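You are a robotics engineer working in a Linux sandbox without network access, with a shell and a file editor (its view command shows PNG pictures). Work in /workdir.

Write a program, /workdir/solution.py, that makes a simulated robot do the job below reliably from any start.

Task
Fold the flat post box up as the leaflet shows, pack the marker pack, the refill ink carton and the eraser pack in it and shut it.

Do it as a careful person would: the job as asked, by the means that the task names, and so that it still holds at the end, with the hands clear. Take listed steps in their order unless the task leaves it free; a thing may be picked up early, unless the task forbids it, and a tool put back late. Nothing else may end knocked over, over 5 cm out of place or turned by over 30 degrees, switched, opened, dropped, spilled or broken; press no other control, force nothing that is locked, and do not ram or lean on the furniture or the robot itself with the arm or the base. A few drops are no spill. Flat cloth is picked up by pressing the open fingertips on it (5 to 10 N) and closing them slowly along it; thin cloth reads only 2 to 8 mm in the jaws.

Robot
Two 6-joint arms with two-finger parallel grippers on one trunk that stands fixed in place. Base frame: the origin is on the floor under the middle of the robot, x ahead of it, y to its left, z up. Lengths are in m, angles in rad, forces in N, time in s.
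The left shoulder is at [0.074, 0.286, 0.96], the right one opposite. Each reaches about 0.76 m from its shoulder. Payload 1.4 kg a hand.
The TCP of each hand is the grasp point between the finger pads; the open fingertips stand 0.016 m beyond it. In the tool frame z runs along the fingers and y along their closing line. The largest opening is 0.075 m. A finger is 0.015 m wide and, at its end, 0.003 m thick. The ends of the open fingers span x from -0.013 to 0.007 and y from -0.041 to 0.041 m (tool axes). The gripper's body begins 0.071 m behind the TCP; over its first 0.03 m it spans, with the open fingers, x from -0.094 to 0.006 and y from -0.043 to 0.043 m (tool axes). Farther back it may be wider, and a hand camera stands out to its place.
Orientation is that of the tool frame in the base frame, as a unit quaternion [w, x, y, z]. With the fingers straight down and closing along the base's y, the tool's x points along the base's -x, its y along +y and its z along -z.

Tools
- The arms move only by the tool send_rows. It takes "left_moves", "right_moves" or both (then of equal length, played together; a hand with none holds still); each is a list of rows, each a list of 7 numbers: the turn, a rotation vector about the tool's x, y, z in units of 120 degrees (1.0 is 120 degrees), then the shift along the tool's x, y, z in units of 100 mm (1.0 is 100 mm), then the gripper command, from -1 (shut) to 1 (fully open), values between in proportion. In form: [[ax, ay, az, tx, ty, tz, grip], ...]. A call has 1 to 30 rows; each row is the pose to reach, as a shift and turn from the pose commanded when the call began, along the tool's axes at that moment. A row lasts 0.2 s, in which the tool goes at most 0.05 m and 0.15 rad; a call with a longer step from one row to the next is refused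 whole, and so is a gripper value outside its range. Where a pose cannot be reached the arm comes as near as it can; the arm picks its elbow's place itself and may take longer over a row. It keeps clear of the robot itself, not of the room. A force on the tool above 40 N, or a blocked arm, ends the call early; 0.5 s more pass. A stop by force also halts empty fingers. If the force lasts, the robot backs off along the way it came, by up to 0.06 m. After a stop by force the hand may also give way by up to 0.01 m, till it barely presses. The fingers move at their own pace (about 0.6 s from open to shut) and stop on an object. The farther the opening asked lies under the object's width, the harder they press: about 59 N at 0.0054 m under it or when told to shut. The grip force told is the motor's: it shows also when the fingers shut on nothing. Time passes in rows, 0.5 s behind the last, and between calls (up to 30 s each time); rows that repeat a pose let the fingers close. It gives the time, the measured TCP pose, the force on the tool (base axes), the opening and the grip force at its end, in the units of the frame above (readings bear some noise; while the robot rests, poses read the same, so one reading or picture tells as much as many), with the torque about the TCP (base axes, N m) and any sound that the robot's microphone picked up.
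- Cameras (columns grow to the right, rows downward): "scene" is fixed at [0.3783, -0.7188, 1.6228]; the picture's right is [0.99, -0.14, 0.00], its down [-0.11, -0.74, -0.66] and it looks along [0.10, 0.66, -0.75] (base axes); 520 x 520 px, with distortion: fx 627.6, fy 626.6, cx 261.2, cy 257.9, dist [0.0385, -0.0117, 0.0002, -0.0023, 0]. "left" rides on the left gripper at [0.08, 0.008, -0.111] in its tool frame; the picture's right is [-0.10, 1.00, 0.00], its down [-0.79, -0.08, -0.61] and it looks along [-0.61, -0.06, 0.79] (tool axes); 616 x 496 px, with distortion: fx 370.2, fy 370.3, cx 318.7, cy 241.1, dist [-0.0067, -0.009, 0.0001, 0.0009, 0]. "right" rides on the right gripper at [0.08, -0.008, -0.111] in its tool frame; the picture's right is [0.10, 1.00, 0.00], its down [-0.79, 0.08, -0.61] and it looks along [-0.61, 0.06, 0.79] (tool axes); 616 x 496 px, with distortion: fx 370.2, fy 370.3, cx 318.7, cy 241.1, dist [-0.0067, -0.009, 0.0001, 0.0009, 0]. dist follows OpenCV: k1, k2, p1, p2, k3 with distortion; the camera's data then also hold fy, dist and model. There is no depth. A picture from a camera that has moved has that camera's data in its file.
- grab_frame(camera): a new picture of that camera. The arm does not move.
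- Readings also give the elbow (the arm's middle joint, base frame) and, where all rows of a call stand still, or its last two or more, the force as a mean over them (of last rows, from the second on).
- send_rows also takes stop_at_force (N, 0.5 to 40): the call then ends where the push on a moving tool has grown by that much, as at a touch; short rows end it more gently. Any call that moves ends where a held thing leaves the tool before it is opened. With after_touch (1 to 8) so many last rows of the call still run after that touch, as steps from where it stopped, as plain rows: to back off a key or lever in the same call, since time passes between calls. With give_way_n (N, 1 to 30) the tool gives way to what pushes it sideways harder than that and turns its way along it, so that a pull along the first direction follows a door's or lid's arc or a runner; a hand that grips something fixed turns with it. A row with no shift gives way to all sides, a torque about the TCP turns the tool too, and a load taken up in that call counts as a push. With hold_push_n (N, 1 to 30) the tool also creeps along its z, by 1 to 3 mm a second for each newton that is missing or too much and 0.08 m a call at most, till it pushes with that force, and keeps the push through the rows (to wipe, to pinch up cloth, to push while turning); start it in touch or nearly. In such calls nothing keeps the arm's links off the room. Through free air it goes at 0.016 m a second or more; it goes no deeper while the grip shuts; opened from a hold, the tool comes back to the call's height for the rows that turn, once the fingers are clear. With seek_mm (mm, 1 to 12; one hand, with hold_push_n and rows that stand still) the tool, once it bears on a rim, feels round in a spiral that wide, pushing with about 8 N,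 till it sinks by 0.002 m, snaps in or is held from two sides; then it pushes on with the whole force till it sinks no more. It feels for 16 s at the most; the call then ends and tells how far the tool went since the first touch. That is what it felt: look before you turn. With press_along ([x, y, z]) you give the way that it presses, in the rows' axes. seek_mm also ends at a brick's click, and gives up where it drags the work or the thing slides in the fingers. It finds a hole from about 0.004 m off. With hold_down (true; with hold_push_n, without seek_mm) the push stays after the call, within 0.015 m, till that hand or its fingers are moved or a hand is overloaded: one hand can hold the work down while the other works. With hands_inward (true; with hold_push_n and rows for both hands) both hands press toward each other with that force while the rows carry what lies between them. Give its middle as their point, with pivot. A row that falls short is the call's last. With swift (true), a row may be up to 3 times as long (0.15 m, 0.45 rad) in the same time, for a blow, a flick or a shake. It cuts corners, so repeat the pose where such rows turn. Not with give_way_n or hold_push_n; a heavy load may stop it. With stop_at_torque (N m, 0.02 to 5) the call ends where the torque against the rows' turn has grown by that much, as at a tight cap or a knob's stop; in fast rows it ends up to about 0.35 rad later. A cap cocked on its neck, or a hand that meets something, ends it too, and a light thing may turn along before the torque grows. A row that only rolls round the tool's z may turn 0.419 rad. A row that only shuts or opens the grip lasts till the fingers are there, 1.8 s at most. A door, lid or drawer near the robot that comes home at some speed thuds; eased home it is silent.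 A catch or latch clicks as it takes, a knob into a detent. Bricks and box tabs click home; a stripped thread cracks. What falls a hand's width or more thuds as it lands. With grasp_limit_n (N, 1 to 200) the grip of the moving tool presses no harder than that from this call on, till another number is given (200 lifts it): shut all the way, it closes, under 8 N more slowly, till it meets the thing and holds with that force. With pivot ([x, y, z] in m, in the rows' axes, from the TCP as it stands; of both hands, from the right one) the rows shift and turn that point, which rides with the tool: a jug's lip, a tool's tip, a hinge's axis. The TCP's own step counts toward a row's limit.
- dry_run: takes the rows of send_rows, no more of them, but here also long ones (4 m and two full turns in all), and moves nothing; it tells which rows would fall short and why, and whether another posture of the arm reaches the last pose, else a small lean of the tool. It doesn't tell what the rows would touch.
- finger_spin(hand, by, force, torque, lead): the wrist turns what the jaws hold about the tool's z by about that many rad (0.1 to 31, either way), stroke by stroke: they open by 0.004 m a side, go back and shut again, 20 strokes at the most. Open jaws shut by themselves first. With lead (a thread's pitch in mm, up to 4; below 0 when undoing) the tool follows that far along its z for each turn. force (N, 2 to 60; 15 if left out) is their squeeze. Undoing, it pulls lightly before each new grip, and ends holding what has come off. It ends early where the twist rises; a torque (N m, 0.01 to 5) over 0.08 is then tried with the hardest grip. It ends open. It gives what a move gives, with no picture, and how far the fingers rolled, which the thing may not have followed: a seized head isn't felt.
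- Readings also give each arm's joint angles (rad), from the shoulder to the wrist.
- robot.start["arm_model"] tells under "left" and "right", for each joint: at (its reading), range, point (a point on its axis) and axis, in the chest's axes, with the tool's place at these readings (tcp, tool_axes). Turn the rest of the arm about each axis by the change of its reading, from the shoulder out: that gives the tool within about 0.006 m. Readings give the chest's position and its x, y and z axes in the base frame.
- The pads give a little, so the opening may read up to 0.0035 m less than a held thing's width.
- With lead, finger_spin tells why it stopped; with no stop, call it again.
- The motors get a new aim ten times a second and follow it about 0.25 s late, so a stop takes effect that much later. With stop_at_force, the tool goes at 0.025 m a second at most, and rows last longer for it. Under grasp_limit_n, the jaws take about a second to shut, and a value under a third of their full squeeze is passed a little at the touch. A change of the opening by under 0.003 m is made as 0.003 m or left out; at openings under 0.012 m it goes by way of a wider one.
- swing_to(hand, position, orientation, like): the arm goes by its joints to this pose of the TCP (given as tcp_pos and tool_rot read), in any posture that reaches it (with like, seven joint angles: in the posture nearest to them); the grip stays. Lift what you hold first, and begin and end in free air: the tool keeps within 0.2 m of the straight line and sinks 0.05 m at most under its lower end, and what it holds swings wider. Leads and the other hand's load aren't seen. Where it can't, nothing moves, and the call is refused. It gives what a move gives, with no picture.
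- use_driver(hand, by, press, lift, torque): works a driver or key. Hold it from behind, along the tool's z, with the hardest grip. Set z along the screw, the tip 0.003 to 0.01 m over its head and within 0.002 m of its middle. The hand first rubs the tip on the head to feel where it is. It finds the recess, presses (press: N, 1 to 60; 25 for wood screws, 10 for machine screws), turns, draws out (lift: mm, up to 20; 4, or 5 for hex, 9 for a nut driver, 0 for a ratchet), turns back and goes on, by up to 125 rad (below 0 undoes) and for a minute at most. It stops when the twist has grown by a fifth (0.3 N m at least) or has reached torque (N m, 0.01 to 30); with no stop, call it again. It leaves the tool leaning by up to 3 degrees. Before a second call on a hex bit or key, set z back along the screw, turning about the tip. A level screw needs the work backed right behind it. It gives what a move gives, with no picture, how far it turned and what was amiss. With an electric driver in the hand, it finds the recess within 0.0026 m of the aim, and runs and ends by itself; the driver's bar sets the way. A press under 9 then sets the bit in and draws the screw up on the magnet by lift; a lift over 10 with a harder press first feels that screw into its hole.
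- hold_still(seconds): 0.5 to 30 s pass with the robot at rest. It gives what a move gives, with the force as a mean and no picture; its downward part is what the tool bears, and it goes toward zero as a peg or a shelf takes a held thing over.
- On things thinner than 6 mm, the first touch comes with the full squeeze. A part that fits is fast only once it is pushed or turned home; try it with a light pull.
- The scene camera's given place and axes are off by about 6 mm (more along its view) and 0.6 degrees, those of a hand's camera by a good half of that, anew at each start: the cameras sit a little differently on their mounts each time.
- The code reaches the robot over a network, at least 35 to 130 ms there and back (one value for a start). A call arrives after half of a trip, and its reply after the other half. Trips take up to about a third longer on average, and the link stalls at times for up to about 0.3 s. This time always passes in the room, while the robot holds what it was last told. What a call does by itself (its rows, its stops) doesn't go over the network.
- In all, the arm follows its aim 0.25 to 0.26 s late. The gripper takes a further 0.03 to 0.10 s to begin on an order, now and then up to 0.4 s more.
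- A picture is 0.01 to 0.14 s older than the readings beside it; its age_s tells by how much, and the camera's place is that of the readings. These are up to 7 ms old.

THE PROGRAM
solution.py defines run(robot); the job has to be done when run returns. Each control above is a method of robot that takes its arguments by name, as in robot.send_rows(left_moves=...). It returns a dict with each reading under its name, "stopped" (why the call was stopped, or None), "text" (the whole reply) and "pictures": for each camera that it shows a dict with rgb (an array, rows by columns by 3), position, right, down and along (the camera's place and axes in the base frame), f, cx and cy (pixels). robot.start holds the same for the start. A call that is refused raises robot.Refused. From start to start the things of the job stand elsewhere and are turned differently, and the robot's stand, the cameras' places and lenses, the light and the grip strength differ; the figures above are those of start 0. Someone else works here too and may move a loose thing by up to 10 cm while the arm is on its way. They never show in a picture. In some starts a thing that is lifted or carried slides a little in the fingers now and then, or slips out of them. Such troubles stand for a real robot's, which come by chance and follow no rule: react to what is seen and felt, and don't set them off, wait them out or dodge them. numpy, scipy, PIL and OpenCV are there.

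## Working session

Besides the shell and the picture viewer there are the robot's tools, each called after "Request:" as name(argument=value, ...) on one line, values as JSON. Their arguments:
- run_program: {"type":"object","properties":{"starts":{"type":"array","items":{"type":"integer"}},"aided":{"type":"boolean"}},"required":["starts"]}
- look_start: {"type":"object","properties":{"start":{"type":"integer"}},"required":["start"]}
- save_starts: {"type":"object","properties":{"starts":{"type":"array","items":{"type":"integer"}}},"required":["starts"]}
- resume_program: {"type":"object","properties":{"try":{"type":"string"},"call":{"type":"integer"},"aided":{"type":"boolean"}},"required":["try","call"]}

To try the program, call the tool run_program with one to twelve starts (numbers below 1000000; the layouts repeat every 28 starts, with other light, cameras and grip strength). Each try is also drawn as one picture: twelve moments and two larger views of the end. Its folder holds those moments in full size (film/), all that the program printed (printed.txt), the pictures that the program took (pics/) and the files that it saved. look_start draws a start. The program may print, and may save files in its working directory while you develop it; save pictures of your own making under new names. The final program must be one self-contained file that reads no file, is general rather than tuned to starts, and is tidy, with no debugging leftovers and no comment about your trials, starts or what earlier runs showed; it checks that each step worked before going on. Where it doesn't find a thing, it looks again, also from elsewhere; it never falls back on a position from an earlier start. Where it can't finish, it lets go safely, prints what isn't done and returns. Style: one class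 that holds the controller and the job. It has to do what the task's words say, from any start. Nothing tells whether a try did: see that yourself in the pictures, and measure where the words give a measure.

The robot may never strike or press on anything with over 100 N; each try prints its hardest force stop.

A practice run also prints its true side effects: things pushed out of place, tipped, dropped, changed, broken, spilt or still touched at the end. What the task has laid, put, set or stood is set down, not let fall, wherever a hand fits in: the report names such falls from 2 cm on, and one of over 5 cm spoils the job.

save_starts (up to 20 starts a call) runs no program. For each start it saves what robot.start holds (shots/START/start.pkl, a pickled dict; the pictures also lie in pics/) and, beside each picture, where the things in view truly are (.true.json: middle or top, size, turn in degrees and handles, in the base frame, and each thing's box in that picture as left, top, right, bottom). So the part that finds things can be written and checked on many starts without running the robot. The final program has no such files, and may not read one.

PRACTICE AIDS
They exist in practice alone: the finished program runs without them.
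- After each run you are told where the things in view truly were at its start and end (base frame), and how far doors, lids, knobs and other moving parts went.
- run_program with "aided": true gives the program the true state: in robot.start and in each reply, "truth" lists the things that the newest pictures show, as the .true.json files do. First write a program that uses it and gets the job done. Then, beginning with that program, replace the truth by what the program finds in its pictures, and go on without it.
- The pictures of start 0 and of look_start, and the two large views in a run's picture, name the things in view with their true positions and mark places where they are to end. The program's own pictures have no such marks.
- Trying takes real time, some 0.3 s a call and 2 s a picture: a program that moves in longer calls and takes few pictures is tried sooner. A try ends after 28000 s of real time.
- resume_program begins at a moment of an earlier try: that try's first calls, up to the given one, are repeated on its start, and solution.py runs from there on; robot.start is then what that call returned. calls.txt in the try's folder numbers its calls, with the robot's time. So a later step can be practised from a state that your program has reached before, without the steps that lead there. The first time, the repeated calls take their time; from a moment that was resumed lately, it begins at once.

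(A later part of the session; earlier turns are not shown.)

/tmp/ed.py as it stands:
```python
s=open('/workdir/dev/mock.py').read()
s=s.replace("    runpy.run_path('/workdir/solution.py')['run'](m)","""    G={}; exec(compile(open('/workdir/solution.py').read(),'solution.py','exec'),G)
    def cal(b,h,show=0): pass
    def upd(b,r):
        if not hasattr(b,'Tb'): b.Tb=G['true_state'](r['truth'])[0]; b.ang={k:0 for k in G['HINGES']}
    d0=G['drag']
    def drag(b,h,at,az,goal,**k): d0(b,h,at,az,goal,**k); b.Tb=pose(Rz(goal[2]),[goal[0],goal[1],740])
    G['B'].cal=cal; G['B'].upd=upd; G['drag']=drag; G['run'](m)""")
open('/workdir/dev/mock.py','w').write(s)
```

```bash
cd /workdir && cat src/a_geometry.py src/a_hunt.py
```

```text
"""Folds a flat post box, packs three goods in it and shuts it.

Lengths are in mm, hinge angles in degrees, joint angles in rad and forces in N. The box frame
has its origin on the table under the middle of the base: u runs toward the lid, v to the left.
"""
import re
from collections import namedtuple
from contextlib import suppress
from itertools import permutations, product, starmap
from operator import itemgetter

import cv2
import numpy as np
from scipy.ndimage import binary_fill_holes, binary_opening, distance_transform_edt
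from scipy.optimize import least_squares
from scipy.spatial.transform import Rotation

U, V, UP = np.eye(3)
TABLE = 740.0


# ---------------------------------------------------------------- rigid motions

def unit(v):
    return v / np.linalg.norm(v, axis=-1, keepdims=True)


def dot(a, b):
    return (a * b).sum(-1)


def rot(axis, degrees=1.0):
    return cv2.Rodrigues(np.asarray(axis, float) * np.radians(degrees))[0]


def turn_of(R):
    """Rotation vector in degrees."""
    return np.degrees(Rotation.from_matrix(R[:3, :3]).as_rotvec())


def pose(R=np.eye(3), p=(0, 0, 0)):
    T = np.eye(4)
    T[:3, :3], T[:3, 3] = R, p
    return T


def inv(T):
    return pose(T[:3, :3].T, -T[:3, :3].T @ T[:3, 3])


def apply(T, points):
    return np.asarray(points, float) @ T[:3, :3].T + T[:3, 3]


def about(point, axis, degrees):
    """Turns round a line; degrees may be an array."""
    angle, X = np.radians(degrees)[..., None, None], np.zeros((4, 4))
    X[:3, :3] = [[0, -axis[2], axis[1]], [axis[2], 0, -axis[0]], [-axis[1], axis[0], 0]]
    X[:3, 3] = -X[:3, :3] @ point
    return np.eye(4) + np.sin(angle) * X + (1 - np.cos(angle)) * (X @ X)


def blend(A, B, share):
    return pose(A[:3, :3] @ rot(turn_of(inv(A) @ B), share), A[:3, 3] + (B - A)[:3, 3] * share)


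def on_table(x, y, heading):
    T = about(UP, UP, heading)
    T[..., 0, 3], T[..., 1, 3], T[..., 2, 3] = x, y, TABLE
    return T


def wrap(degrees):
    return (degrees + 180) % 360 - 180


# ---------------------------------------------------------------- the arms

SIDE = {"left": 1, "right": -1}
OTHER = {"left": "right", "right": "left"}
LOWEST = np.array([-2.58, -1.536, 0.035, -1.536, 0.035, -2.059])
HIGHEST = np.array([3.02, 2.059, 3.054, 1.536, 3.107, 2.059])
PARKED = np.array([-0.85, 0.15, 1.65, 1.2, 1.57, 0.0])
STIFFNESS = np.array([75, 75, 75, 36, 15, 11]) * 1000.0  # N mm / rad
DEAD_BAND = np.array([4.4, 16, 8.5, 10, 10.5, 7.5]) / 1000  # friction, as joint lag
DROOP = np.array([0, 2.5, 1, 0, 0, 0]) / 1000
OPEN = 75.0
TIP = 16.0  # the fingertips lie this far beyond the TCP
TOE, HEEL = 7.0, -6.0  # ends of the flat fingertip along the tool's x
FINGER = np.array([(-31, 0, -19), (HEEL, 0, TIP), (TOE, 0, TIP), (TOE, 2.7, TIP), (TOE, 7.5, -11),
                   (TOE, 21.7, -45)])  # outline as the hand's own camera sees it
FINGER_BALLS = np.array([(0, 0, 2, 14), (-15, 0, -24, 24), (-55, 0, -48, 26), (-8, 0, -52, 24),
                         (-84, 0, -52, 18)], float)
BODY_BALLS = np.array([(-20, 0, -82, 40), (-68, 0, -82, 40), (-44, 0, -122, 33), (-44, 0, -166, 40),
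                       (85, 0, -120, 22), (35, 0, -115, 14)], float)
LINK_RADII = np.array([43, 45, 42, 42, 48, 55, 50, 45], float)
PLATFORM = np.array([(-20, 0, 878), (150, 400, 25)], float)  # middle and half size


def solve(hand, T, offsets=0.0):
    """Joint angles for tool poses, their distance from the limits, and points along the links."""
    s, x, z = SIDE[hand], T[..., :3, 0], T[..., :3, 2]
    base, upper, fore = np.array([60, 300 * s, 960.0]), 264.0, 252.24
    wrist = T[..., :3, 3] - 166.3 * z - 44 * x
    out = unit((wrist - base) * [1, 1, 0])

    def ray(angle):
        return out * np.sin(angle)[..., None] + UP * np.cos(angle)[..., None]

    pitch = np.arctan2(-z[..., 2], dot(z, out))
    far = dot(wrist - base, out) - 20 - 74 * np.cos(pitch)
    high = wrist[..., 2] - base[2] + 74 * np.sin(pitch)
    span = np.hypot(far, high)
    lift = np.arctan2(far, high) - np.arccos(
        np.clip((upper ** 2 + span ** 2 - fore ** 2) / (2 * upper * span), -1, 1))
    bend = np.arccos(np.clip((span ** 2 - upper ** 2 - fore ** 2) / (2 * upper * fore), -1, 1))
    slope = lift + bend + 0.24017 - np.pi / 2
    q = np.stack([-s * np.arctan2(out[..., 1], out[..., 0]), lift, bend + 0.24017, pitch - slope,
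                  np.pi / 2 + s * np.arcsin(np.clip(dot(z, np.cross(UP, out)), -1, 1)),
                  -s * np.arctan2(dot(np.cross(x, ray(pitch)), z), -dot(x, ray(pitch)))], -1)
    margin = np.minimum(np.minimum(q - offsets - LOWEST, HIGHEST - q + offsets).min(-1),
                        (upper + fore - 6 - span) / 180)
    elbow, joint = base + 20 * out + upper * ray(lift), wrist - 74 * ray(pitch + np.pi / 2)
    forearm = [joint + (elbow + 60 * ray(slope) - joint) * f for f in (0, 0.25, 0.5, 0.75)]
    links = [wrist + 60 * ray(pitch), *forearm, *(elbow - share * upper * ray(lift) for share in (0, 0.25, 0.5))]
    return q, margin, np.stack(links, -2)


def forward(hand, q):
    """Tool poses and Jacobians at these joint angles."""
    s, T, lines = SIDE[hand], np.eye(4), []
    places = [(60, 960), (80, 960), (80, 1224), (325, 1284), (399, 1284), (434.3, 1284)]
    angles = np.moveaxis(np.degrees(q) - [0, 0, 90, 0, 90, 0], -1, 0)
    for (x, z), axis, angle in zip(places, (-s * UP, V, V, V, s * UP, -s * U), angles):
        T = T @ about((x, 300 * s, z), axis, angle)
        lines.append([T @ (x, 300 * s, z, 1), T @ (*axis, 0)])
    points, axes = np.moveaxis(lines, 0, -2)[..., :3]
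    T = T @ pose(rot(V, 90), (565.3, 300 * s, 1240))
    return T, np.swapaxes(np.concatenate([np.cross(axes, T[..., None, :3, 3] - points), axes], -1), -1, -2)


def led(hand, T, force, offsets):
    """The poses that have to be commanded for the fingertips to exert these forces."""
    q = solve(hand, T)[0] - offsets
    return forward(hand, q + (force[..., None] * forward(hand, q)[1][..., :3, :]).sum(-2) / STIFFNESS)[0]


def arm_balls(hand, T, opening, offsets=0.0):
    """Joint margin and balls (x, y, z, radius) that cover the fingers, the hand and the arm."""
    _, margin, links = solve(hand, T, offsets)
    local = np.vstack([FINGER_BALLS, FINGER_BALLS, BODY_BALLS])
    jaw = np.repeat([0.5, -0.5, 0], [len(FINGER_BALLS), len(FINGER_BALLS), len(BODY_BALLS)])
    middles = local[:, :3] @ np.swapaxes(T[..., :3, :3], -1, -2) + T[..., None, :3, 3]
    middles = middles + np.multiply.outer(opening, jaw)[..., None] * T[..., None, :3, 1]
    middles = np.concatenate([middles, links], -2)
    radii = np.broadcast_to(np.r_[local[:, 3], LINK_RADII], middles.shape[:-1])
    return margin, np.concatenate([middles, radii[..., None]], -1)


def gap(a, b):
    """Smallest distance between two sets of balls."""
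    p, q = a[..., :3], b[..., :3]
    squares = dot(p, p)[..., :, None] + dot(q, q)[..., None, :] - 2 * p @ np.swapaxes(q, -1, -2)
    return (np.sqrt(np.abs(squares)) - a[..., :, None, 3] - b[..., None, :, 3]).min((-1, -2), initial=1000)


def from_base(hand, points):
    """The level way from an arm's base to points."""
    return points[..., :2] - (60, 300 * SIDE[hand])


def bearing(way):
    return np.degrees(np.arctan2(way[1], way[0]))


def off_body(balls):
    """How far the balls are outside the margin that the robot keeps round its platform."""
    distances = np.linalg.norm(np.maximum(np.abs(balls[..., :3] - PLATFORM[0]) - PLATFORM[1], 0), axis=-1)
    return (distances - balls[..., 3]).min(-1) - 34


def stance(heading=0.0, pitch=0.0, lean=0.0):
    """Tool axes: fingers down and closing across the heading, then pointing ahead by pitch and
    to the left by lean."""
    return rot(UP, heading) @ rot(U, lean) @ rot(V, 180 - pitch)


def aim(R, point, opening, force=(0, 0, 0), at=None, lead=0.0):
    """A waypoint: the middle between the fingertips (or a spot that much nearer to their toes) is
    at the point and exerts the force, there or at another point."""
    T = pose(R, point - R @ [lead, 0, TIP])
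    return T, np.r_[opening, force, np.cross((point if at is None else at) - T[:3, 3], force)]


def lowest(R):
    """Where the fingertip is lowest, between heel and toe."""
    return np.clip(-60 * R[2, 0], HEEL / 2, TOE)


def shifted(waypoint, shift=(0, 0, 0), opening=None):
    """The same waypoint moved along, without its force."""
    T, effort = waypoint
    return pose(p=shift) @ T, np.r_[effort[0] if opening is None else opening, np.zeros(6)]


# ---------------------------------------------------------------- the box

CARD = 2.8


def cut_blank():
    """Name -> parent, point on the hinge, hinge axis and flat outline of each panel."""
    def mirror(points):
        return [(u, -v) for u, v in points[::-1]]

    def strip(parent, u, axis, *half):
        return parent, np.array([u, 0, CARD / 2]), axis, [*half, *mirror(half)]

    panels = {"base": strip(None, 0, V, (61.6, 91.5), (-61.6, 91.5)),
              "front": strip("base", -61.6, V, (-61.6, 92.8), (-109.6, 92.8)),
              "top": strip("front", -109.6, V, (-109.6, 89.2), (-116.5, 89.2)),
              "inner": strip("top", -116.5, V, (-116.5, 89.2), (-163.7, 86.3)),
              "back": strip("base", 61.6, -V, (109.6, 92), (61.6, 92)),
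              "lid": strip("back", 109.6, -V, (222.8, 87.5), (109.6, 87.5)),
              "flap": strip("lid", 222.8, -V, (262.8, 71), (222.8, 82.5))}
    side = [(58.2, 91.5), (58.2, 139.8), (-58.3, 139.8), (-58.3, 91.5)]
    front_ear = [(-58.3, 94.6), (-58.3, 138.3), (-99.5, 138.3), (-119.3, 127.5), (-119.3, 94.6)]
    back_ear = [(113.5, 94.6), (113.5, 127.5), (94.5, 138.3), (58.2, 138.3), (58.2, 94.6)]
    wing = [(215.7, 87.5), (201, 127.6), (158, 127.6), (135, 114), (122, 103), (117.3, 95.5),
            (115.3, 87.5)]
    for which, s in SIDE.items():
        for name, parent, u, v, axis, outline in (
                ("side", "base", 0, 91.5, s * U, side),
                ("front ear", which + " side", -58.3, 91.5, V, front_ear),
                ("back ear", which + " side", 58.2, 91.5, -V, back_ear),
                ("wing", "lid", 175, 86.8, s * U, wing)):
            panels[f"{which} {name}"] = (parent, np.array([u, v * s, CARD / 2]), axis,
                                         outline if s > 0 else mirror(outline))
    return panels


PANELS = cut_blank()
NAMES = list(PANELS)
HINGES = NAMES[1:]
WINGS = [which + " wing" for which in SIDE]


def carries(hinge, panel):
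    return panel is not None and (panel == hinge or carries(hinge, PANELS[panel][0]))


CARRIED = np.array([[carries(hinge, panel) for hinge in HINGES] for panel in NAMES])


def sample_edges():
    """Rows of panel number, u, v, outward direction and 'is a cut' along all edges of the blank."""
    def ring(points):
        return list(zip(points, points[1:] + points[:1]))

    edges = []
    for name, (_, _, _, outline) in PANELS.items():
        creases = [PANELS[h][1:3] for h in HINGES if name in (h, PANELS[h][0])]
        for a, b in ring(outline):
            cut = not any(max(abs(np.cross([*end, 0] - point, axis)[2]) for end in (a, b)) < 1
                          for point, axis in creases)
            if name == "inner" and cut and a[0] == b[0]:
                edges += [(name, (a[0] - tab, v), (a[0] - tab, w), True) for v, w, tab in (
                    (86, 68, 0), (65, 35, 2.7), (32, -32, 0), (-35, -65, 2.7), (-68, -86, 0))]
            else:
                edges.append((name, a, b, cut))
    for v, w in ((32, 68.7), (-68.7, -32)):
        slot = [(-58.3, v), (-58.3, w), (-53.3, w), (-53.3, v)]
        edges += [("base", a, b, True) for a, b in ring(slot)]
    rows = []
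    for name, a, b, cut in edges:
        way = np.subtract(b, a)
        count = max(1, int(np.linalg.norm(way) / 4))
        rows += [(NAMES.index(name), *(a + way * f), unit(way)[1], -unit(way)[0], cut)
                 for f in (np.arange(count) + 0.5) / count]
    return np.array(rows)


EDGES = sample_edges()


def panel_poses(angles):
    """Poses of all panels in the box frame."""
    poses = {"base": np.eye(4)}
    for name, angle in zip(HINGES, angles):
        parent, point, axis, _ = PANELS[name]
        poses[name] = poses[parent] @ about(point, axis, angle)
    return np.array(list(poses.values()))


def visible_cuts(poses, eye):
    """Points on the cut edges that the eye sees, the edges' directions, the outward directions
    and the panel numbers. Once the lid's outside shows, the creases on top of the box count too."""
    eyes, tops = np.array([apply(inv(T), eye) for T in poses]), [NAMES.index("lid"), NAMES.index("top")]
    rows = EDGES[(EDGES[:, 5] > 0) | np.isin(EDGES[:, 0], tops) & (eyes[tops[0], 2] < 0)]
    panel = rows[:, 0].astype(int)
    face = np.where(eyes[panel, 2] > CARD / 2, CARD, 0)
    points = np.einsum("nij,nj->ni", poses[panel, :3], np.c_[rows[:, 1:3], face, np.ones(len(rows))])
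    outward = np.einsum("nij,nj->ni", poses[panel, :3, :2], rows[:, 3:5])
    seen = np.ones(len(rows), bool)
    for i, name in enumerate(NAMES):
        local, corners = apply(inv(poses[i]), points), np.array(PANELS[name][3], float)
        normals = unit(np.roll(corners, -1, 0) - corners)[:, ::-1] * [1, -1]
        for z in (0, CARD):
            share = (z - local[:, 2]) / (eyes[i, 2] - local[:, 2] + 1e-9)
            hit = local[:, :2] + share[:, None] * (eyes[i, :2] - local[:, :2])
            inside = (hit @ normals.T - dot(corners, normals)).max(1) < 0.5
            seen &= ~(inside & (share > 0.004) & (share < 1) & (panel != i))
    along = np.cross(poses[panel, :3, 2], outward)
    return points[seen], along[seen], outward[seen], panel[seen]


# ---------------------------------------------------------------- pictures

def told_pose(picture):
    a, _, b = np.linalg.svd(np.column_stack([picture[k] for k in ("right", "down", "along")]))
    return pose(a @ b, np.array(picture["position"]) * 1000)


def project(picture, camera, points):
    """Pixels of points; far outside the picture for points that the camera can't see."""
    local = apply(inv(camera), points)
    depth = np.maximum(local[..., 2], 1)
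    x, y = local[..., 0] / depth + 100 * (depth < 20), local[..., 1] / depth
    k1, k2, p1, p2, _ = picture["dist"]
    r2 = np.minimum(x * x + y * y, 2)
    gain = 1 + k1 * r2 + k2 * r2 * r2 + 2 * np.clip(p1 * y + p2 * x, -0.1, 0.1)
    return np.stack([(x * gain + p2 * r2) * picture["f"] + picture["cx"],
                     (y * gain + p1 * r2) * picture["fy"] + picture["cy"]], -1)


def sample(image, pixels):
    """Values of an image at a grid of pixels; zero outside."""
    return cv2.remap(image, np.clip(pixels, -9, 9999).astype("f4"), None, cv2.INTER_LINEAR)


def edge_normals(picture, camera, points, along):
    pixels = project(picture, camera, points)
    return pixels, unit(project(picture, camera, points + along) - pixels + 1e-9)[:, ::-1] * [1, -1]


def edge_strength(inside, outside):
    """How much two sets of features (see BoxPacker.features) look like the rim of a card face."""
    step = np.linalg.norm(inside[..., :3] - outside[..., :3], axis=-1)
    weight = np.minimum(inside[..., 4], outside[..., 4])
    return step * weight * (1 - 0.5 * outside[..., 3] * (outside[..., 0] > inside[..., 0]))




# ---------------------------------------------------------------- the table seen from above

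MAP_CORNER, MAP_SIZE, CELL = np.array([0, -680]), (240, 370), 4.0
MAP = np.dstack([*(np.indices(MAP_SIZE).T * CELL + MAP_CORNER).T, np.full(MAP_SIZE, TABLE)])
TRAY = (260, 200, 9)
GOODS = {"marker pack": (142, 42, 18), "refill ink carton": (72, 26, 22), "eraser pack": (66, 34, 17)}
CORNERS = np.array(list(product((-0.5, 0.5), (-0.5, 0.5), (0, 1))))
FACES = [(0, 1, 3, 2), (4, 6, 7, 5), (0, 4, 5, 1), (2, 3, 7, 6), (0, 2, 6, 4), (1, 5, 7, 3)]
HUES = dict(zip(GOODS, ((228, 16), (356, 14), (138, 28))))


def rectangle(length, width, *_):
    return np.array([(1, 1), (-1, 1), (-1, -1), (1, -1)]) * (length, width) / 2


def stamp(outlines, place, corner=MAP_CORNER, size=MAP_SIZE):
    """The cells that these outlines cover at that place."""
    cells = np.zeros(size, "u1")
    for outline in outlines:
        points = apply(on_table(*place), np.pad(outline, ((0, 0), (0, 1))))[:, :2]
        cv2.fillPoly(cells, [np.rint((points - corner)[:, ::-1] / CELL * 16).astype("i4")], 1, shift=4)
    return cells


def best_place(evidence, outlines, headings):
    """Where a flat shape stands out most from what is round it."""
    found = []
    for heading in headings:
        shape = stamp(outlines, (0, 0, heading), -80 * CELL, (161, 161))
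        ring = cv2.dilate(shape, np.ones((9, 9), "u1")) - shape
        score = cv2.filter2D(evidence.astype("f4"), -1, shape / shape.sum() - ring / ring.sum(), borderType=cv2.BORDER_CONSTANT)
        found.append((score.max(), *MAP[np.unravel_index(score.argmax(), MAP_SIZE)][:2], heading))
    return np.array(max(found)[1:])


def distance_from(cells):
    return distance_transform_edt(~cells) * CELL if cells.any() else np.full(MAP_SIZE, 500.0)


def painted(rgb, name):
    """The pixels that have the colour of one of the goods."""
    hue, purity, value = cv2.split(cv2.cvtColor(rgb.astype("f4"), cv2.COLOR_RGB2HSV))
    middle, reach = HUES[name]
    return (np.abs(wrap(hue - middle)) < reach) & (purity * value > 12 + np.minimum(0.35 * value, 30))


def coverage(evidence, corners):
    """The sum of the evidence within the silhouettes of cuboids, and their areas (Green's theorem)."""
    starts = corners[:, FACES]
    sides = np.roll(starts, -1, 2) - starts
    pixels = starts[..., None, :] + sides[..., None, :] * (np.arange(0.5, 20) / 20)[:, None]
    inside = np.minimum(pixels - (0.5, 0), (evidence.shape[1] - 1, np.inf)).reshape(len(corners), -1, 2)
    sums = sample(np.cumsum(evidence, 1, "f4"), inside).reshape(pixels.shape[:-1])
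    total, area = ((values.mean(-1) * sides[..., 1]).sum(-1) for values in (sums, pixels[..., 0]))
    return (total * (area > 0)).sum(1), np.maximum(area, 0).sum(1)
```

```bash
cd /workdir && cat dev/lg.py dev/show.py dev/lib.py dev/ed.py; cat dev/mk.sh; cat dev/x.py; cat dev/z.py; ls dev; ls runs | tail -20
```

```text
"""lg.py RUN [from [to]] : condensed log"""
import sys,glob,re
for f in sorted(glob.glob('/workdir/runs/%s/log.txt'%sys.argv[1].replace(':','_start'))):
    a,z=[*map(int,sys.argv[2:]),9999][:2] if sys.argv[2:] else (0,9999); n=0; out='\n### '+f.split('/')[-2]; said=set()
    for l in open(f):
        l=re.sub(r'\[ ','[',re.sub(r' +',' ',l.strip())); l=re.sub(r'\. ?\]',']',l); l=l.replace('. ',' ').replace('-0 ','0 ')
        m=re.match(r'(?:## )?(\d+) ',l); n=int(m[1]) if m else n
        if not a<=n<=z: continue
        if ' look ' in l:
            head,_,rest=l.partition(']'); bad=[]
            for x in rest.split():
                k=re.match(r'(\w+)=(-?\d+)\??(?:\((-?\d+)\))?',x)
                if k[3] and abs(int(k[2])-int(k[3]))>5 and (k[1],int(k[3])//4) not in said: bad.append(x); said.add((k[1],int(k[3])//4))
            e=max(abs(float(v)) for v in head.split('[')[1].split())
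            if bad or 'FAIL' in l or e>14: out+=' <'+head.replace(' look','')+'] '+' '.join(bad)+'>'
        elif l.startswith('way'): out+='\n'+(re.sub(r' (l|r)(eft|ight) \[.*',r' \1',l[4:]) if a==0 else re.sub(r' (l|r)(eft|ight) \[',r' \1[',l[4:]).replace('0.','.'))
        elif a==0 and (l.startswith('carry') or ' reach ' in l and '#' not in l or ' spot ' in l and ' in ' not in l or re.match(r'\d+ (slid|touch|catch|fence|hop|land) ',l)): out+=' c'*(l[0]=='c')
        elif '==' in l: out+=' @%d'%n
        elif l.startswith('##'): out+=' #'+re.sub(r'hand out of reach, approached as far as the arm can: row \d+ \(row \d+: the |stopped in row \d+ |; the comm.*|; sh.*|\[\'|\'\]','',l[2:])
        elif ' F [' in l:
            l=re.sub(r' F \[[^\]]*\]','',l); l=re.sub(r'(\d)\.\d',r'\1',l); l=re.sub(r' \[\d{3} [^\]]*\]','',l)
            if re.match(r'\d+ (grip|enter|swing|release|pull|stand|raise|turn) ',l): l=re.sub(r' [lr] \[.*?\]','',l) if 'grip' in l else re.sub(r' [lr] \[.*N','',l)
            if a==0 and re.match(r'\d+ (push|rock|bend|press) ',l): l=re.sub(r' [lr] \[.*?\] w\d+/',' ',l)
            out+=' |'+l.split(' ',1)[1]
        else: out+=('\n' if l[0] in 'cSCT' else ' ')+l
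    print(out)
"""show.py run n [n ...] : tiles recorded pictures (n+ : with overlay before the fit) into v/a.png"""
exec(open('/workdir/dev/lib.py').read())
def recs(run):
    run=sorted(glob.glob('/workdir/runs/%s*'%(run if run!='-' else '')))[-1]; return {r['n']:r for r in loadall(run+'/rec.pkl')}
def revive(r):
    b=BoxPacker.__new__(BoxPacker); b.__dict__.update(copy.deepcopy(r['vars'])); b.reading=r['reading']; p=dict(r['pic'],rgb=cv2.imdecode(r['pic']['rgb'],1)); p['shown']=b.unhidden(p,b.camera_pose(p)); return b,p
if __name__=='__main__' and sys.argv[0].endswith('show.py'):
    P=recs(sys.argv[1]); ims=[]
    if len(sys.argv)<3: print(*['%d%s'%(n,r['pic']['camera'][0]) for n,r in P.items()])
    for a in sys.argv[2:]:
        b,p=revive(P[int(a.rstrip('+f'))])
        if a[-1]=='f': b.fit(p)
        ims.append(overlay(b,p) if a[-1] in '+f' else p['rgb'])
    if ims: tile(ims,2 if len(ims)<5 else 3,(616,496) if len(ims)<3 else (462,372))
"""offline helpers: loads src/*.py and dbg.py"""
import glob,pickle,sys,os,json,time
for _f in sorted(glob.glob('/workdir/src/*.py')): pass
exec(''.join(open(f).read() for f in sorted(glob.glob('/workdir/src/*.py'))))
exec(open('/workdir/dev/dbg.py').read())
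class Still:
    def __init__(s,n): s.start=pickle.load(open(f'/workdir/shots/{n%28}/start.pkl','rb'))
def overlay(b,p,scale=1):
    im=p['rgb'].copy(); C=b.camera_pose(p); m=b.unhidden(p,C); im[m==0]//=2; im=cv2.resize(im,None,fx=scale,fy=scale,interpolation=cv2.INTER_CUBIC)
    for x in project(p,C,visible_cuts(b.box@panel_poses(b.state[FOLDS]),C[:3,3])[0]):
        x=((x+.5)*scale-1).round().astype(int)
        if 0<=x[0]<im.shape[1]-1 and 0<=x[1]<im.shape[0]-1: im[x[1]:x[1]+2,x[0]:x[0]+2]=(255,0,255)
    return im
def tile(ims,n=2,size=(616,496)):
    ims=[cv2.resize(i,size,interpolation=cv2.INTER_AREA) for i in ims]; n=min(n,len(ims))
    while len(ims)%n: ims.append(ims[0]*0)
    cv2.imwrite('/workdir/v/a.png',np.vstack([np.hstack(ims[i:i+n]) for i in range(0,len(ims),n)])[...,::-1])
if os.path.exists('/workdir/v/a.png'): os.remove('/workdir/v/a.png')
def state(run,n=9999):
    x=[x for x in loadall(sorted(glob.glob('/workdir/runs/%s*/state.pkl'%run))[-1]) if x['vars']['n']<=n][-1]
    b=BoxPacker.__new__(BoxPacker); b.__dict__.update(x['vars']); b.log=print; return b
def sub(f,*pairs):
    f='/workdir/'+f; s=open(f).read()
    for a,b in zip(pairs[::2],pairs[1::2]):
        assert a in s,(f,a); s=s.replace(a,b)
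    open(f,'w').write(s)
def put(f,text):
    """replaces (or appends) the functions/methods defined in text"""
    import re
    f='/workdir/'+f; s=open(f).read(); text=text.strip('\n')+'\n'; ind=re.match(' *',text).group()
    for part in re.split(r'(?m)^(?=%sdef )'%ind,text)[1:]:
        name=re.match(r' *def (\w+)',part).group(1); part=part.rstrip('\n')+'\n'; gap='\n' if ind else '\n\n'
        m=re.search(r'(?m)^%sdef %s\(.*\n(?:\n*%s .*\n)*'%(ind,name,ind),s)
        s=s[:m.start()]+part+s[m.end():] if m else s.rstrip('\n')+'\n'+gap+part+gap
    open(f,'w').write(s)
def drop(f,*names):
    import re
    f='/workdir/'+f; s=open(f).read()
    for name in names:
        m=re.search(r'(?m)^( *)def %s\(.*\n(?:\n*\1 .*\n)*\n*'%name,s); s=s[:m.start()]+s[m.end():]
    open(f,'w').write(s)
cd /workdir; cat src/*.py dev/dbg.py dev/$1 dev/tail.py > solution.py
def run(robot):
    b=begin(robot)
    if b.n: Dev.survey=lambda s:0
    b.run()
class Enough(Exception): pass
def run(robot):
    b=begin(robot); b.quiet=False; f=Dev.fold_lid; c=[]
    def g(s):
        c.append(1)
        if len(c)>TRIES: raise Enough()
        f(s)
    Dev.fold_lid=g
    b.shut(); b.log('SHUT'); b.stand_clear(); b.tell('gone')
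TRIES=1
crop.py
dbg.py
ed.py
feas.py
gaps.py
lg.py
lg.sh
lib.py
mk.sh
mock.py
mockall.sh
old
ortho.npy
ortho.py
prises.py
show.py
spots.py
t2.py
t3.py
t4.py
t5.py
t_goods.py
t_map.py
tail.py
tips.py
tq.py
track.py
x.py
y.py
y2.py
y_front.py
y_roll.py
z.py
096_start10
096_start24
096_start6
096_start9
097_start10
097_start11
097_start12
097_start24
098_start12
098_start13
098_start14
098_start15
098_start16
098_start24
099_start14
099_start16
099_start17
099_start18
099_start19
099_start20
```

```bash
cd /workdir && cat dev/dbg.py; cat dev/mock.py | head -150; cat dev/mockall.sh
```

```text
import pickle, copy, glob, time
np.set_printoptions(precision=1, suppress=True, linewidth=200)
TN={'inner wall':'inner','wall top':'top','front wall':'front','back wall':'back','left lid wing':'left wing','right lid wing':'right wing','lid flap':'flap'}
SH=lambda n:''.join(w[0] for w in n.split()) if ' ' in n else n
def true_state(truth):
    T={TN.get(t['name'][14:],t['name'][14:]):t for t in truth if t['name'].startswith('flat post box')}; ang={k:t['now'] for k,t in T.items() if k in HINGES}
    if '' not in T: return None,ang
    b=T['']; PP=panel_poses([ang.get(h,0) for h in HINGES]); A=[[0,0,1.4]]; Q=[np.array(b['centre'])*1000]
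    for k in ang:
        if 'ear' not in k and 'wing' not in k and all(h in ang for h in HINGES if carries(h,k)): A.append(apply(PP[NAMES.index(k)],PANELS[k][1])); Q.append(np.array(T[k]['pivot'])*1000)
    A,Q=np.array(A),np.array(Q); a,q=A-A.mean(0),Q-Q.mean(0); y=np.radians(b['yaw']+90)
    yaw=np.degrees(np.arctan2((a[:,0]*q[:,1]-a[:,1]*q[:,0]).sum()+3000*np.sin(y),(a[:,:2]*q[:,:2]).sum()+3000*np.cos(y))); p=Q.mean(0)-rot(UP,yaw)@A.mean(0); ang['tilt']=b['tilt']
    return np.array([p[0],p[1],yaw]),ang
class Tap:
    """counts calls, keeps the truth"""
    def __init__(s,robot,b): s.r=robot; s.b=b; s.start=robot.start; s.Refused=getattr(robot,'Refused',KeyError)
    def __getattr__(s,k):
        def f(**a):
            r=getattr(s.r,k)(**a); s.b.n+=1; s.b.took(r)
            ex=[l[:110] for l in r.get('text','').split('\n') if l and (not l.startswith(('left','right','chest','time:')) or 'reach' in l) and 'stops so far' not in l]
            if r.get('stopped') and not ex: ex=[str(r['stopped'])[:100]]
            if k_ok(k) and ex: s.b.log('  ##',s.b.n,ex)
            return r
        k_ok=lambda k:k!='grab_frame'
        return f
class Dev(BoxPacker):
    wordy=False; picture=None; load=(); guesses=(); clicks=0; told={}; cheat=False; quiet=False
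    def __init__(s,robot):
        s.n=0; s.tp=None; s.ta={}; s.truth=None; s.f=open('log.txt','w'); s.rec=open('rec.pkl','wb'); s.sf=open('state.pkl','wb'); st=robot.start
        if st['time']>0.5:
            s.robot=Tap(robot,s); s.reading=st
            for f in sorted(glob.glob('/workdir/runs/*/state.pkl'))[::-1]:
                S=[x for x in loadall(f) if 'q' in x and abs(x['time']-st['time'])<8 and max(np.abs(s.read_joints(h)-x['q'][h]).max() for h in SIDE)<.006]
                if S: x=min(S[::-1],key=lambda x:round(abs(x['time']-st['time']),1)); s.__dict__.update(x['vars']); s.n=len([l for l in open(f[:-9]+'calls.txt') if float(l.split()[1])<=st['time']+.01]) if 'pictures' in st else s.n; s.log('resumed',f[14:-10],s.n); s.upgrade(); break
            else: raise Exception('NO STATE')
        else: BoxPacker.__init__(s,Tap(robot,s))
        s.took(st)
    def upgrade(s):
        if 'extra' not in s.__dict__: s.extra={h:np.zeros(6) for h in SIDE}
        if s.hold is None: s.helper=None
        elif isinstance(s.hold[0],str): s.helper,s.hold=s.hold[0],Hold((*s.hold[1],CARD),s.hold[2],20,0)
    def vars(s): return {k:v for k,v in s.__dict__.items() if k not in('robot','reading','f','rec','sf','truth','picture')}
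    def mark(s): pickle.dump(dict(time=s.reading['time'],q={h:s.read_joints(h) for h in SIDE},vars=s.vars()),s.sf); s.sf.flush()
    def log(s,*a): print(*a,file=s.f,flush=True)
    def took(s,r):
        if r.get('truth'):
            s.truth=r['truth']; p,a=true_state(r['truth']); s.ta.update(a); s.fresh=a
            if p is not None: s.tp=p
    def play(s,tracks):
        r=BoxPacker.play(s,tracks); s.mark(); return r
    def grab(s,camera):
        p=BoxPacker.grab(s,camera); q=dict(p); del q['shown']; q['rgb']=cv2.imencode('.png',p['rgb'])[1]
        pickle.dump(dict(n=s.n,pic=q,truth=s.truth,vars=s.vars(),reading={k:v for k,v in s.reading.items() if k not in('pictures','arm_model','truth')}),s.rec); s.rec.flush(); return p
    def spot(s,k,p):
        ok=BoxPacker.spot(s,k,p); t=[t for t in s.truth or [] if t['name']==k]; o=[]
        if t:
            P=np.r_[np.array(t[0]['centre'][:2])*1000,t[0]['yaw']]; q=apply(inv(on_table(*s.tp)),np.array(t[0]['centre'])*1000)
            if ok: e=s.goods[k]-P; e[2]=wrap(2*e[2])/2; o=[e.round()]
            if np.abs(q).max()<120: o+=['in',q.round(),round(wrap(2*(P[2]-s.tp[2]-90))/2),t[0].get('tilt')]
        s.log(s.n,'spot',k[:6],p['camera'][0],*([] if ok else ['FAILED']),*o); return ok
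    def refind(s,*g): s.log(s.n,'REFIND'); BoxPacker.refind(s,*g)
    def look(s,camera,*g,**k):
        sd0=np.sqrt(np.diag(s.doubt))[FOLDS]+[9*bool(g and h in g[0]) for h in HINGES]; s.match=0; ok=BoxPacker.look(s,camera,*g,**k); p=s.picture; sd=np.sqrt(np.diag(s.doubt))[FOLDS]; fr=getattr(s,'fresh',{})
        e=s.state[PLACE]-s.tp if s.truth and s.tp is not None else s.state[PLACE].copy(); e[2]=wrap(e[2])
        txt=' '.join('%s=%.0f%s%s'%(SH(h),s.angle(h),'?' if d>4 else '','(%.0f)'%fr[h] if h in fr else '') for h,d0,d in zip(HINGES,sd0,sd) if d0>4 or abs(s.angle(h)-fr.get(h,s.angle(h)))>5)
        if not s.quiet or not ok or txt or np.abs(e).max()>5 or s.match<.6: s.log(s.n,'look',p['camera'][0],'%.2f'%s.match,'' if ok else 'FAILED',e.round(),txt)
        if s.cheat:
            for h in HINGES:
                if h in fr and abs(s.angle(h)-fr[h])>4: s.expect(h,fr[h],1)
            if np.abs(e).max()>4: s.expect_place(1,s.tp)
        s.mark(); return ok
    def tell(s,tag='',*hands,cam='scene'):
        if not isinstance(tag,str) and not s.wordy: return
        if tag in('swing','enter','pull','stand','raise','turn','release') or tag=='grip' and s.opening(hands[0])>.8: return
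        if cam: s.grab(cam)
        if not s.truth: s.tp=s.state[PLACE].copy()
        o=[]
        for h in hands: o+=[h[0],apply(inv(on_table(*s.tp))@s.box@s.tool(h),[0,0,TIP]),'F',(np.array(s.reading[h+'_force'])@s.box[:3,:3]).round().astype(int),'w%.0f/%.0fN'%(s.opening(h),s.reading[h+'_grip_force'])]
        s.log(s.n,tag,*o,s.tp.round(),' '.join('%s=%.0f'%(SH(k),v) for k,v in s.ta.items() if abs(v-s.told.get(k,0))>1.5)); s.told=dict(s.ta)
def loadall(f):
    out=[]; f=open(f,'rb')
    while 1:
        try: out.append(pickle.load(f))
        except Exception: return out
def begin(robot):
    b=Dev(robot); b.quiet=True
    global print
    print=lambda *a,**k: builtins.print(*a,**k) if k else b.log(*a)
    return b
def stage(b,names,ways,do):
    names=list(names)
    while names:
        W=[ways(n) for n in names]; name,hand,st=b.prepare(sum(W,[]),W); b.log(b.n,'==',name); do(name,hand,st); names.remove(name)
def steps(b,h,tag,path,cam='scene',each=False):
    for p in ([[w] for w in path] if each else [path]): b.move({h:p}); b.tell(tag,h,cam=cam)
import builtins, traceback
Hold.__module__='builtins'; builtins.Hold=Hold
"""mock.py start | mock.py run call : kinematic stand-in; catches crashes, long rows and reach problems offline"""
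import sys,os,json,pickle,glob
exec(compile(open('/workdir/solution.py').read(),'solution.py','exec'))
B=[]; _begin=begin
def begin(r): B.append(_begin(r)); return B[0]
class Mock:
    class Refused(Exception): pass
    def __init__(s,n):
        s.start=pickle.load(open(f'/workdir/shots/{n%28}/start.pkl','rb')); s.start['truth']=list({t['name']:t for c in ERRORS for t in json.load(open(f'/workdir/shots/{n%28}/pics/000_{c}.true.json'))['things']}.values())
        s.T={h:forward(h,np.delete(s.start[h+'_joint angles'],2))[0] for h in SIDE}; s.g={h:.075 for h in SIDE}; s.n=0; s.rows=0
    def state(s):
        r={k:v for k,v in s.start.items() if k not in('arm_model','truth','pictures')}; s.n+=1; r['stopped']=None; r['text']=''; r['heard']='click'*2*any(abs(g-.013)<1e-4 for g in s.g.values())
        for h in SIDE: r[h+'_grip_force']=4.5; r[h+'_gripper_width']=s.g[h]; r[h+'_joint angles']=list(np.insert(B[0].joints[h] if B and B[0].effort[h][1:].any() else solve(h,s.T[h])[0],2,0))
        return r
    def send_rows(s,**k):
        s.lim=k.get('grasp_limit_n',getattr(s,'lim',200))
        for h in SIDE:
            T0=s.T[h]; bad=None
            for row in k.get(h+'_moves',[]):
                T=T0@pose(rot(row[:3],120),np.array(row[3:6])*100); D=inv(s.T[h])@T
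                if np.linalg.norm(D[:3,3])>50 or np.linalg.norm(turn_of(D))>8.59: raise s.Refused('long row')
                if solve(h,T)[1]<0.01: bad=solve(h,T)[0].round(2).tolist()
                s.T[h]=T; s.g[h]=max((row[6]+1)*.0375,.008)
            if bad: print('call',s.n+1,h,'at limit',bad)
        s.rows+=max(len(k.get(h+'_moves',[])) for h in SIDE)
        g=gap(*[arm_balls(h,s.T[h],s.g[h]*1000)[1] for h in SIDE])
        if g<15: print('call',s.n+1,'arms gap',round(g))
        return s.state()
    def hold_still(s,seconds): return s.state()
def mock_survey(b):
    p=dict(b.reading['pictures']['scene'],camera='scene'); P=[dict(p,shown=b.unhidden(p,b.camera_pose(p)))]; H=[dict(b.reading['pictures'][h],camera=h,joints=b.read_joints(h),opening=75) for h in SIDE]
    b.expect_place(1,b.tp); b.map_table(*b.top_view(P+[dict(p,shown=b.unhidden(p,b.camera_pose(p))) for p in H]),b.top_view(P)[1])
    m=[t for t in b.truth if t['name'] in('marker pack','eraser pack')]; c=np.array([t['centre'][:2] for t in m])*1000; d=c[1]-c[0]
    if np.hypot(*b.tray[:2]-c.mean(0))>40:
        b.tray=np.r_[c.mean(0),np.degrees(np.arctan2(d[1],d[0]))]; t=distance_from(stamp([rectangle(*TRAY)],b.tray)>0); tall=distance_from((b.ground[...,2]==0)&(t>60)); b.ground[...,1:]=np.dstack([np.min([t,tall,MAP[...,0]-130],0),tall]); b.log('mock tray')
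def mock_spot(b,k,p):
    if b.angle('lid')>80: return False
    t=[t for t in b.truth if t['name']==k][0]; b.goods[k]=np.r_[np.array(t['centre'][:2])*1000,t['yaw']]; return True
Dev.survey=mock_survey; Dev.spot=mock_spot; Dev.holds=Dev.inside=lambda *a:True
def mock_look(b,camera,*g,**k):
    if g: b.expect_folds(0,**g[0])
    b.doubt[:17]=0; b.doubt[:,:17]=0
    for h in HINGES:
        if b.angle(h)==25: b.expect(h,35,0)
    return True
Dev.look=mock_look; Dev.grab=lambda *a:None; Dev.tell=lambda *a,**k:None; Dev.mark=lambda s:pickle.dumps({k:v for k,v in s.vars().items() if k!='ground'}); Dev.calibrate=lambda *a:None
if __name__=='__main__':
    d='/tmp/mock/'+sys.argv[1]; os.makedirs(d,exist_ok=True); os.chdir(d)
    if len(sys.argv)>2:
        f=glob.glob('/workdir/runs/%s*/state.pkl'%sys.argv[1])[0]; m=Mock(int(f.split('start')[1].split('/')[0])); S=[x for x in loadall(f) if x['vars']['n']<=int(sys.argv[2])][-1]
        m.T={h:forward(h,S['q'][h])[0] for h in SIDE}; m.start=dict(m.state(),time=S['time'],truth=m.start['truth']); m.n=S['vars']['n']
    else: m=Mock(int(sys.argv[1]))
    run(m); pickle.dump(B[0].vars(),open('end.pkl','wb')); builtins.print(open('log.txt').read()[-1500:],'mock ok',m.n,'calls',m.rows/5,'s')
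cd /workdir; export OMP_NUM_THREADS=1 OPENBLAS_NUM_THREADS=1
echo ${@:-$(seq 0 27)} | tr ' ' '\n' | xargs -P2 -I{} sh -c 'python dev/mock.py {} > /tmp/mock/{}.out 2>&1'
for n in ${@:-$(seq 0 27)}; do echo -n "$n: c$(grep -c carry /tmp/mock/$n/log.txt) $(grep -E 'Stopped|CRASH|Error' /tmp/mock/$n.out | cut -c1-250 | sed 's/Not done.*//') $(grep -c 'at limit' /tmp/mock/$n.out | sed 's/^0$//')| "; done
```

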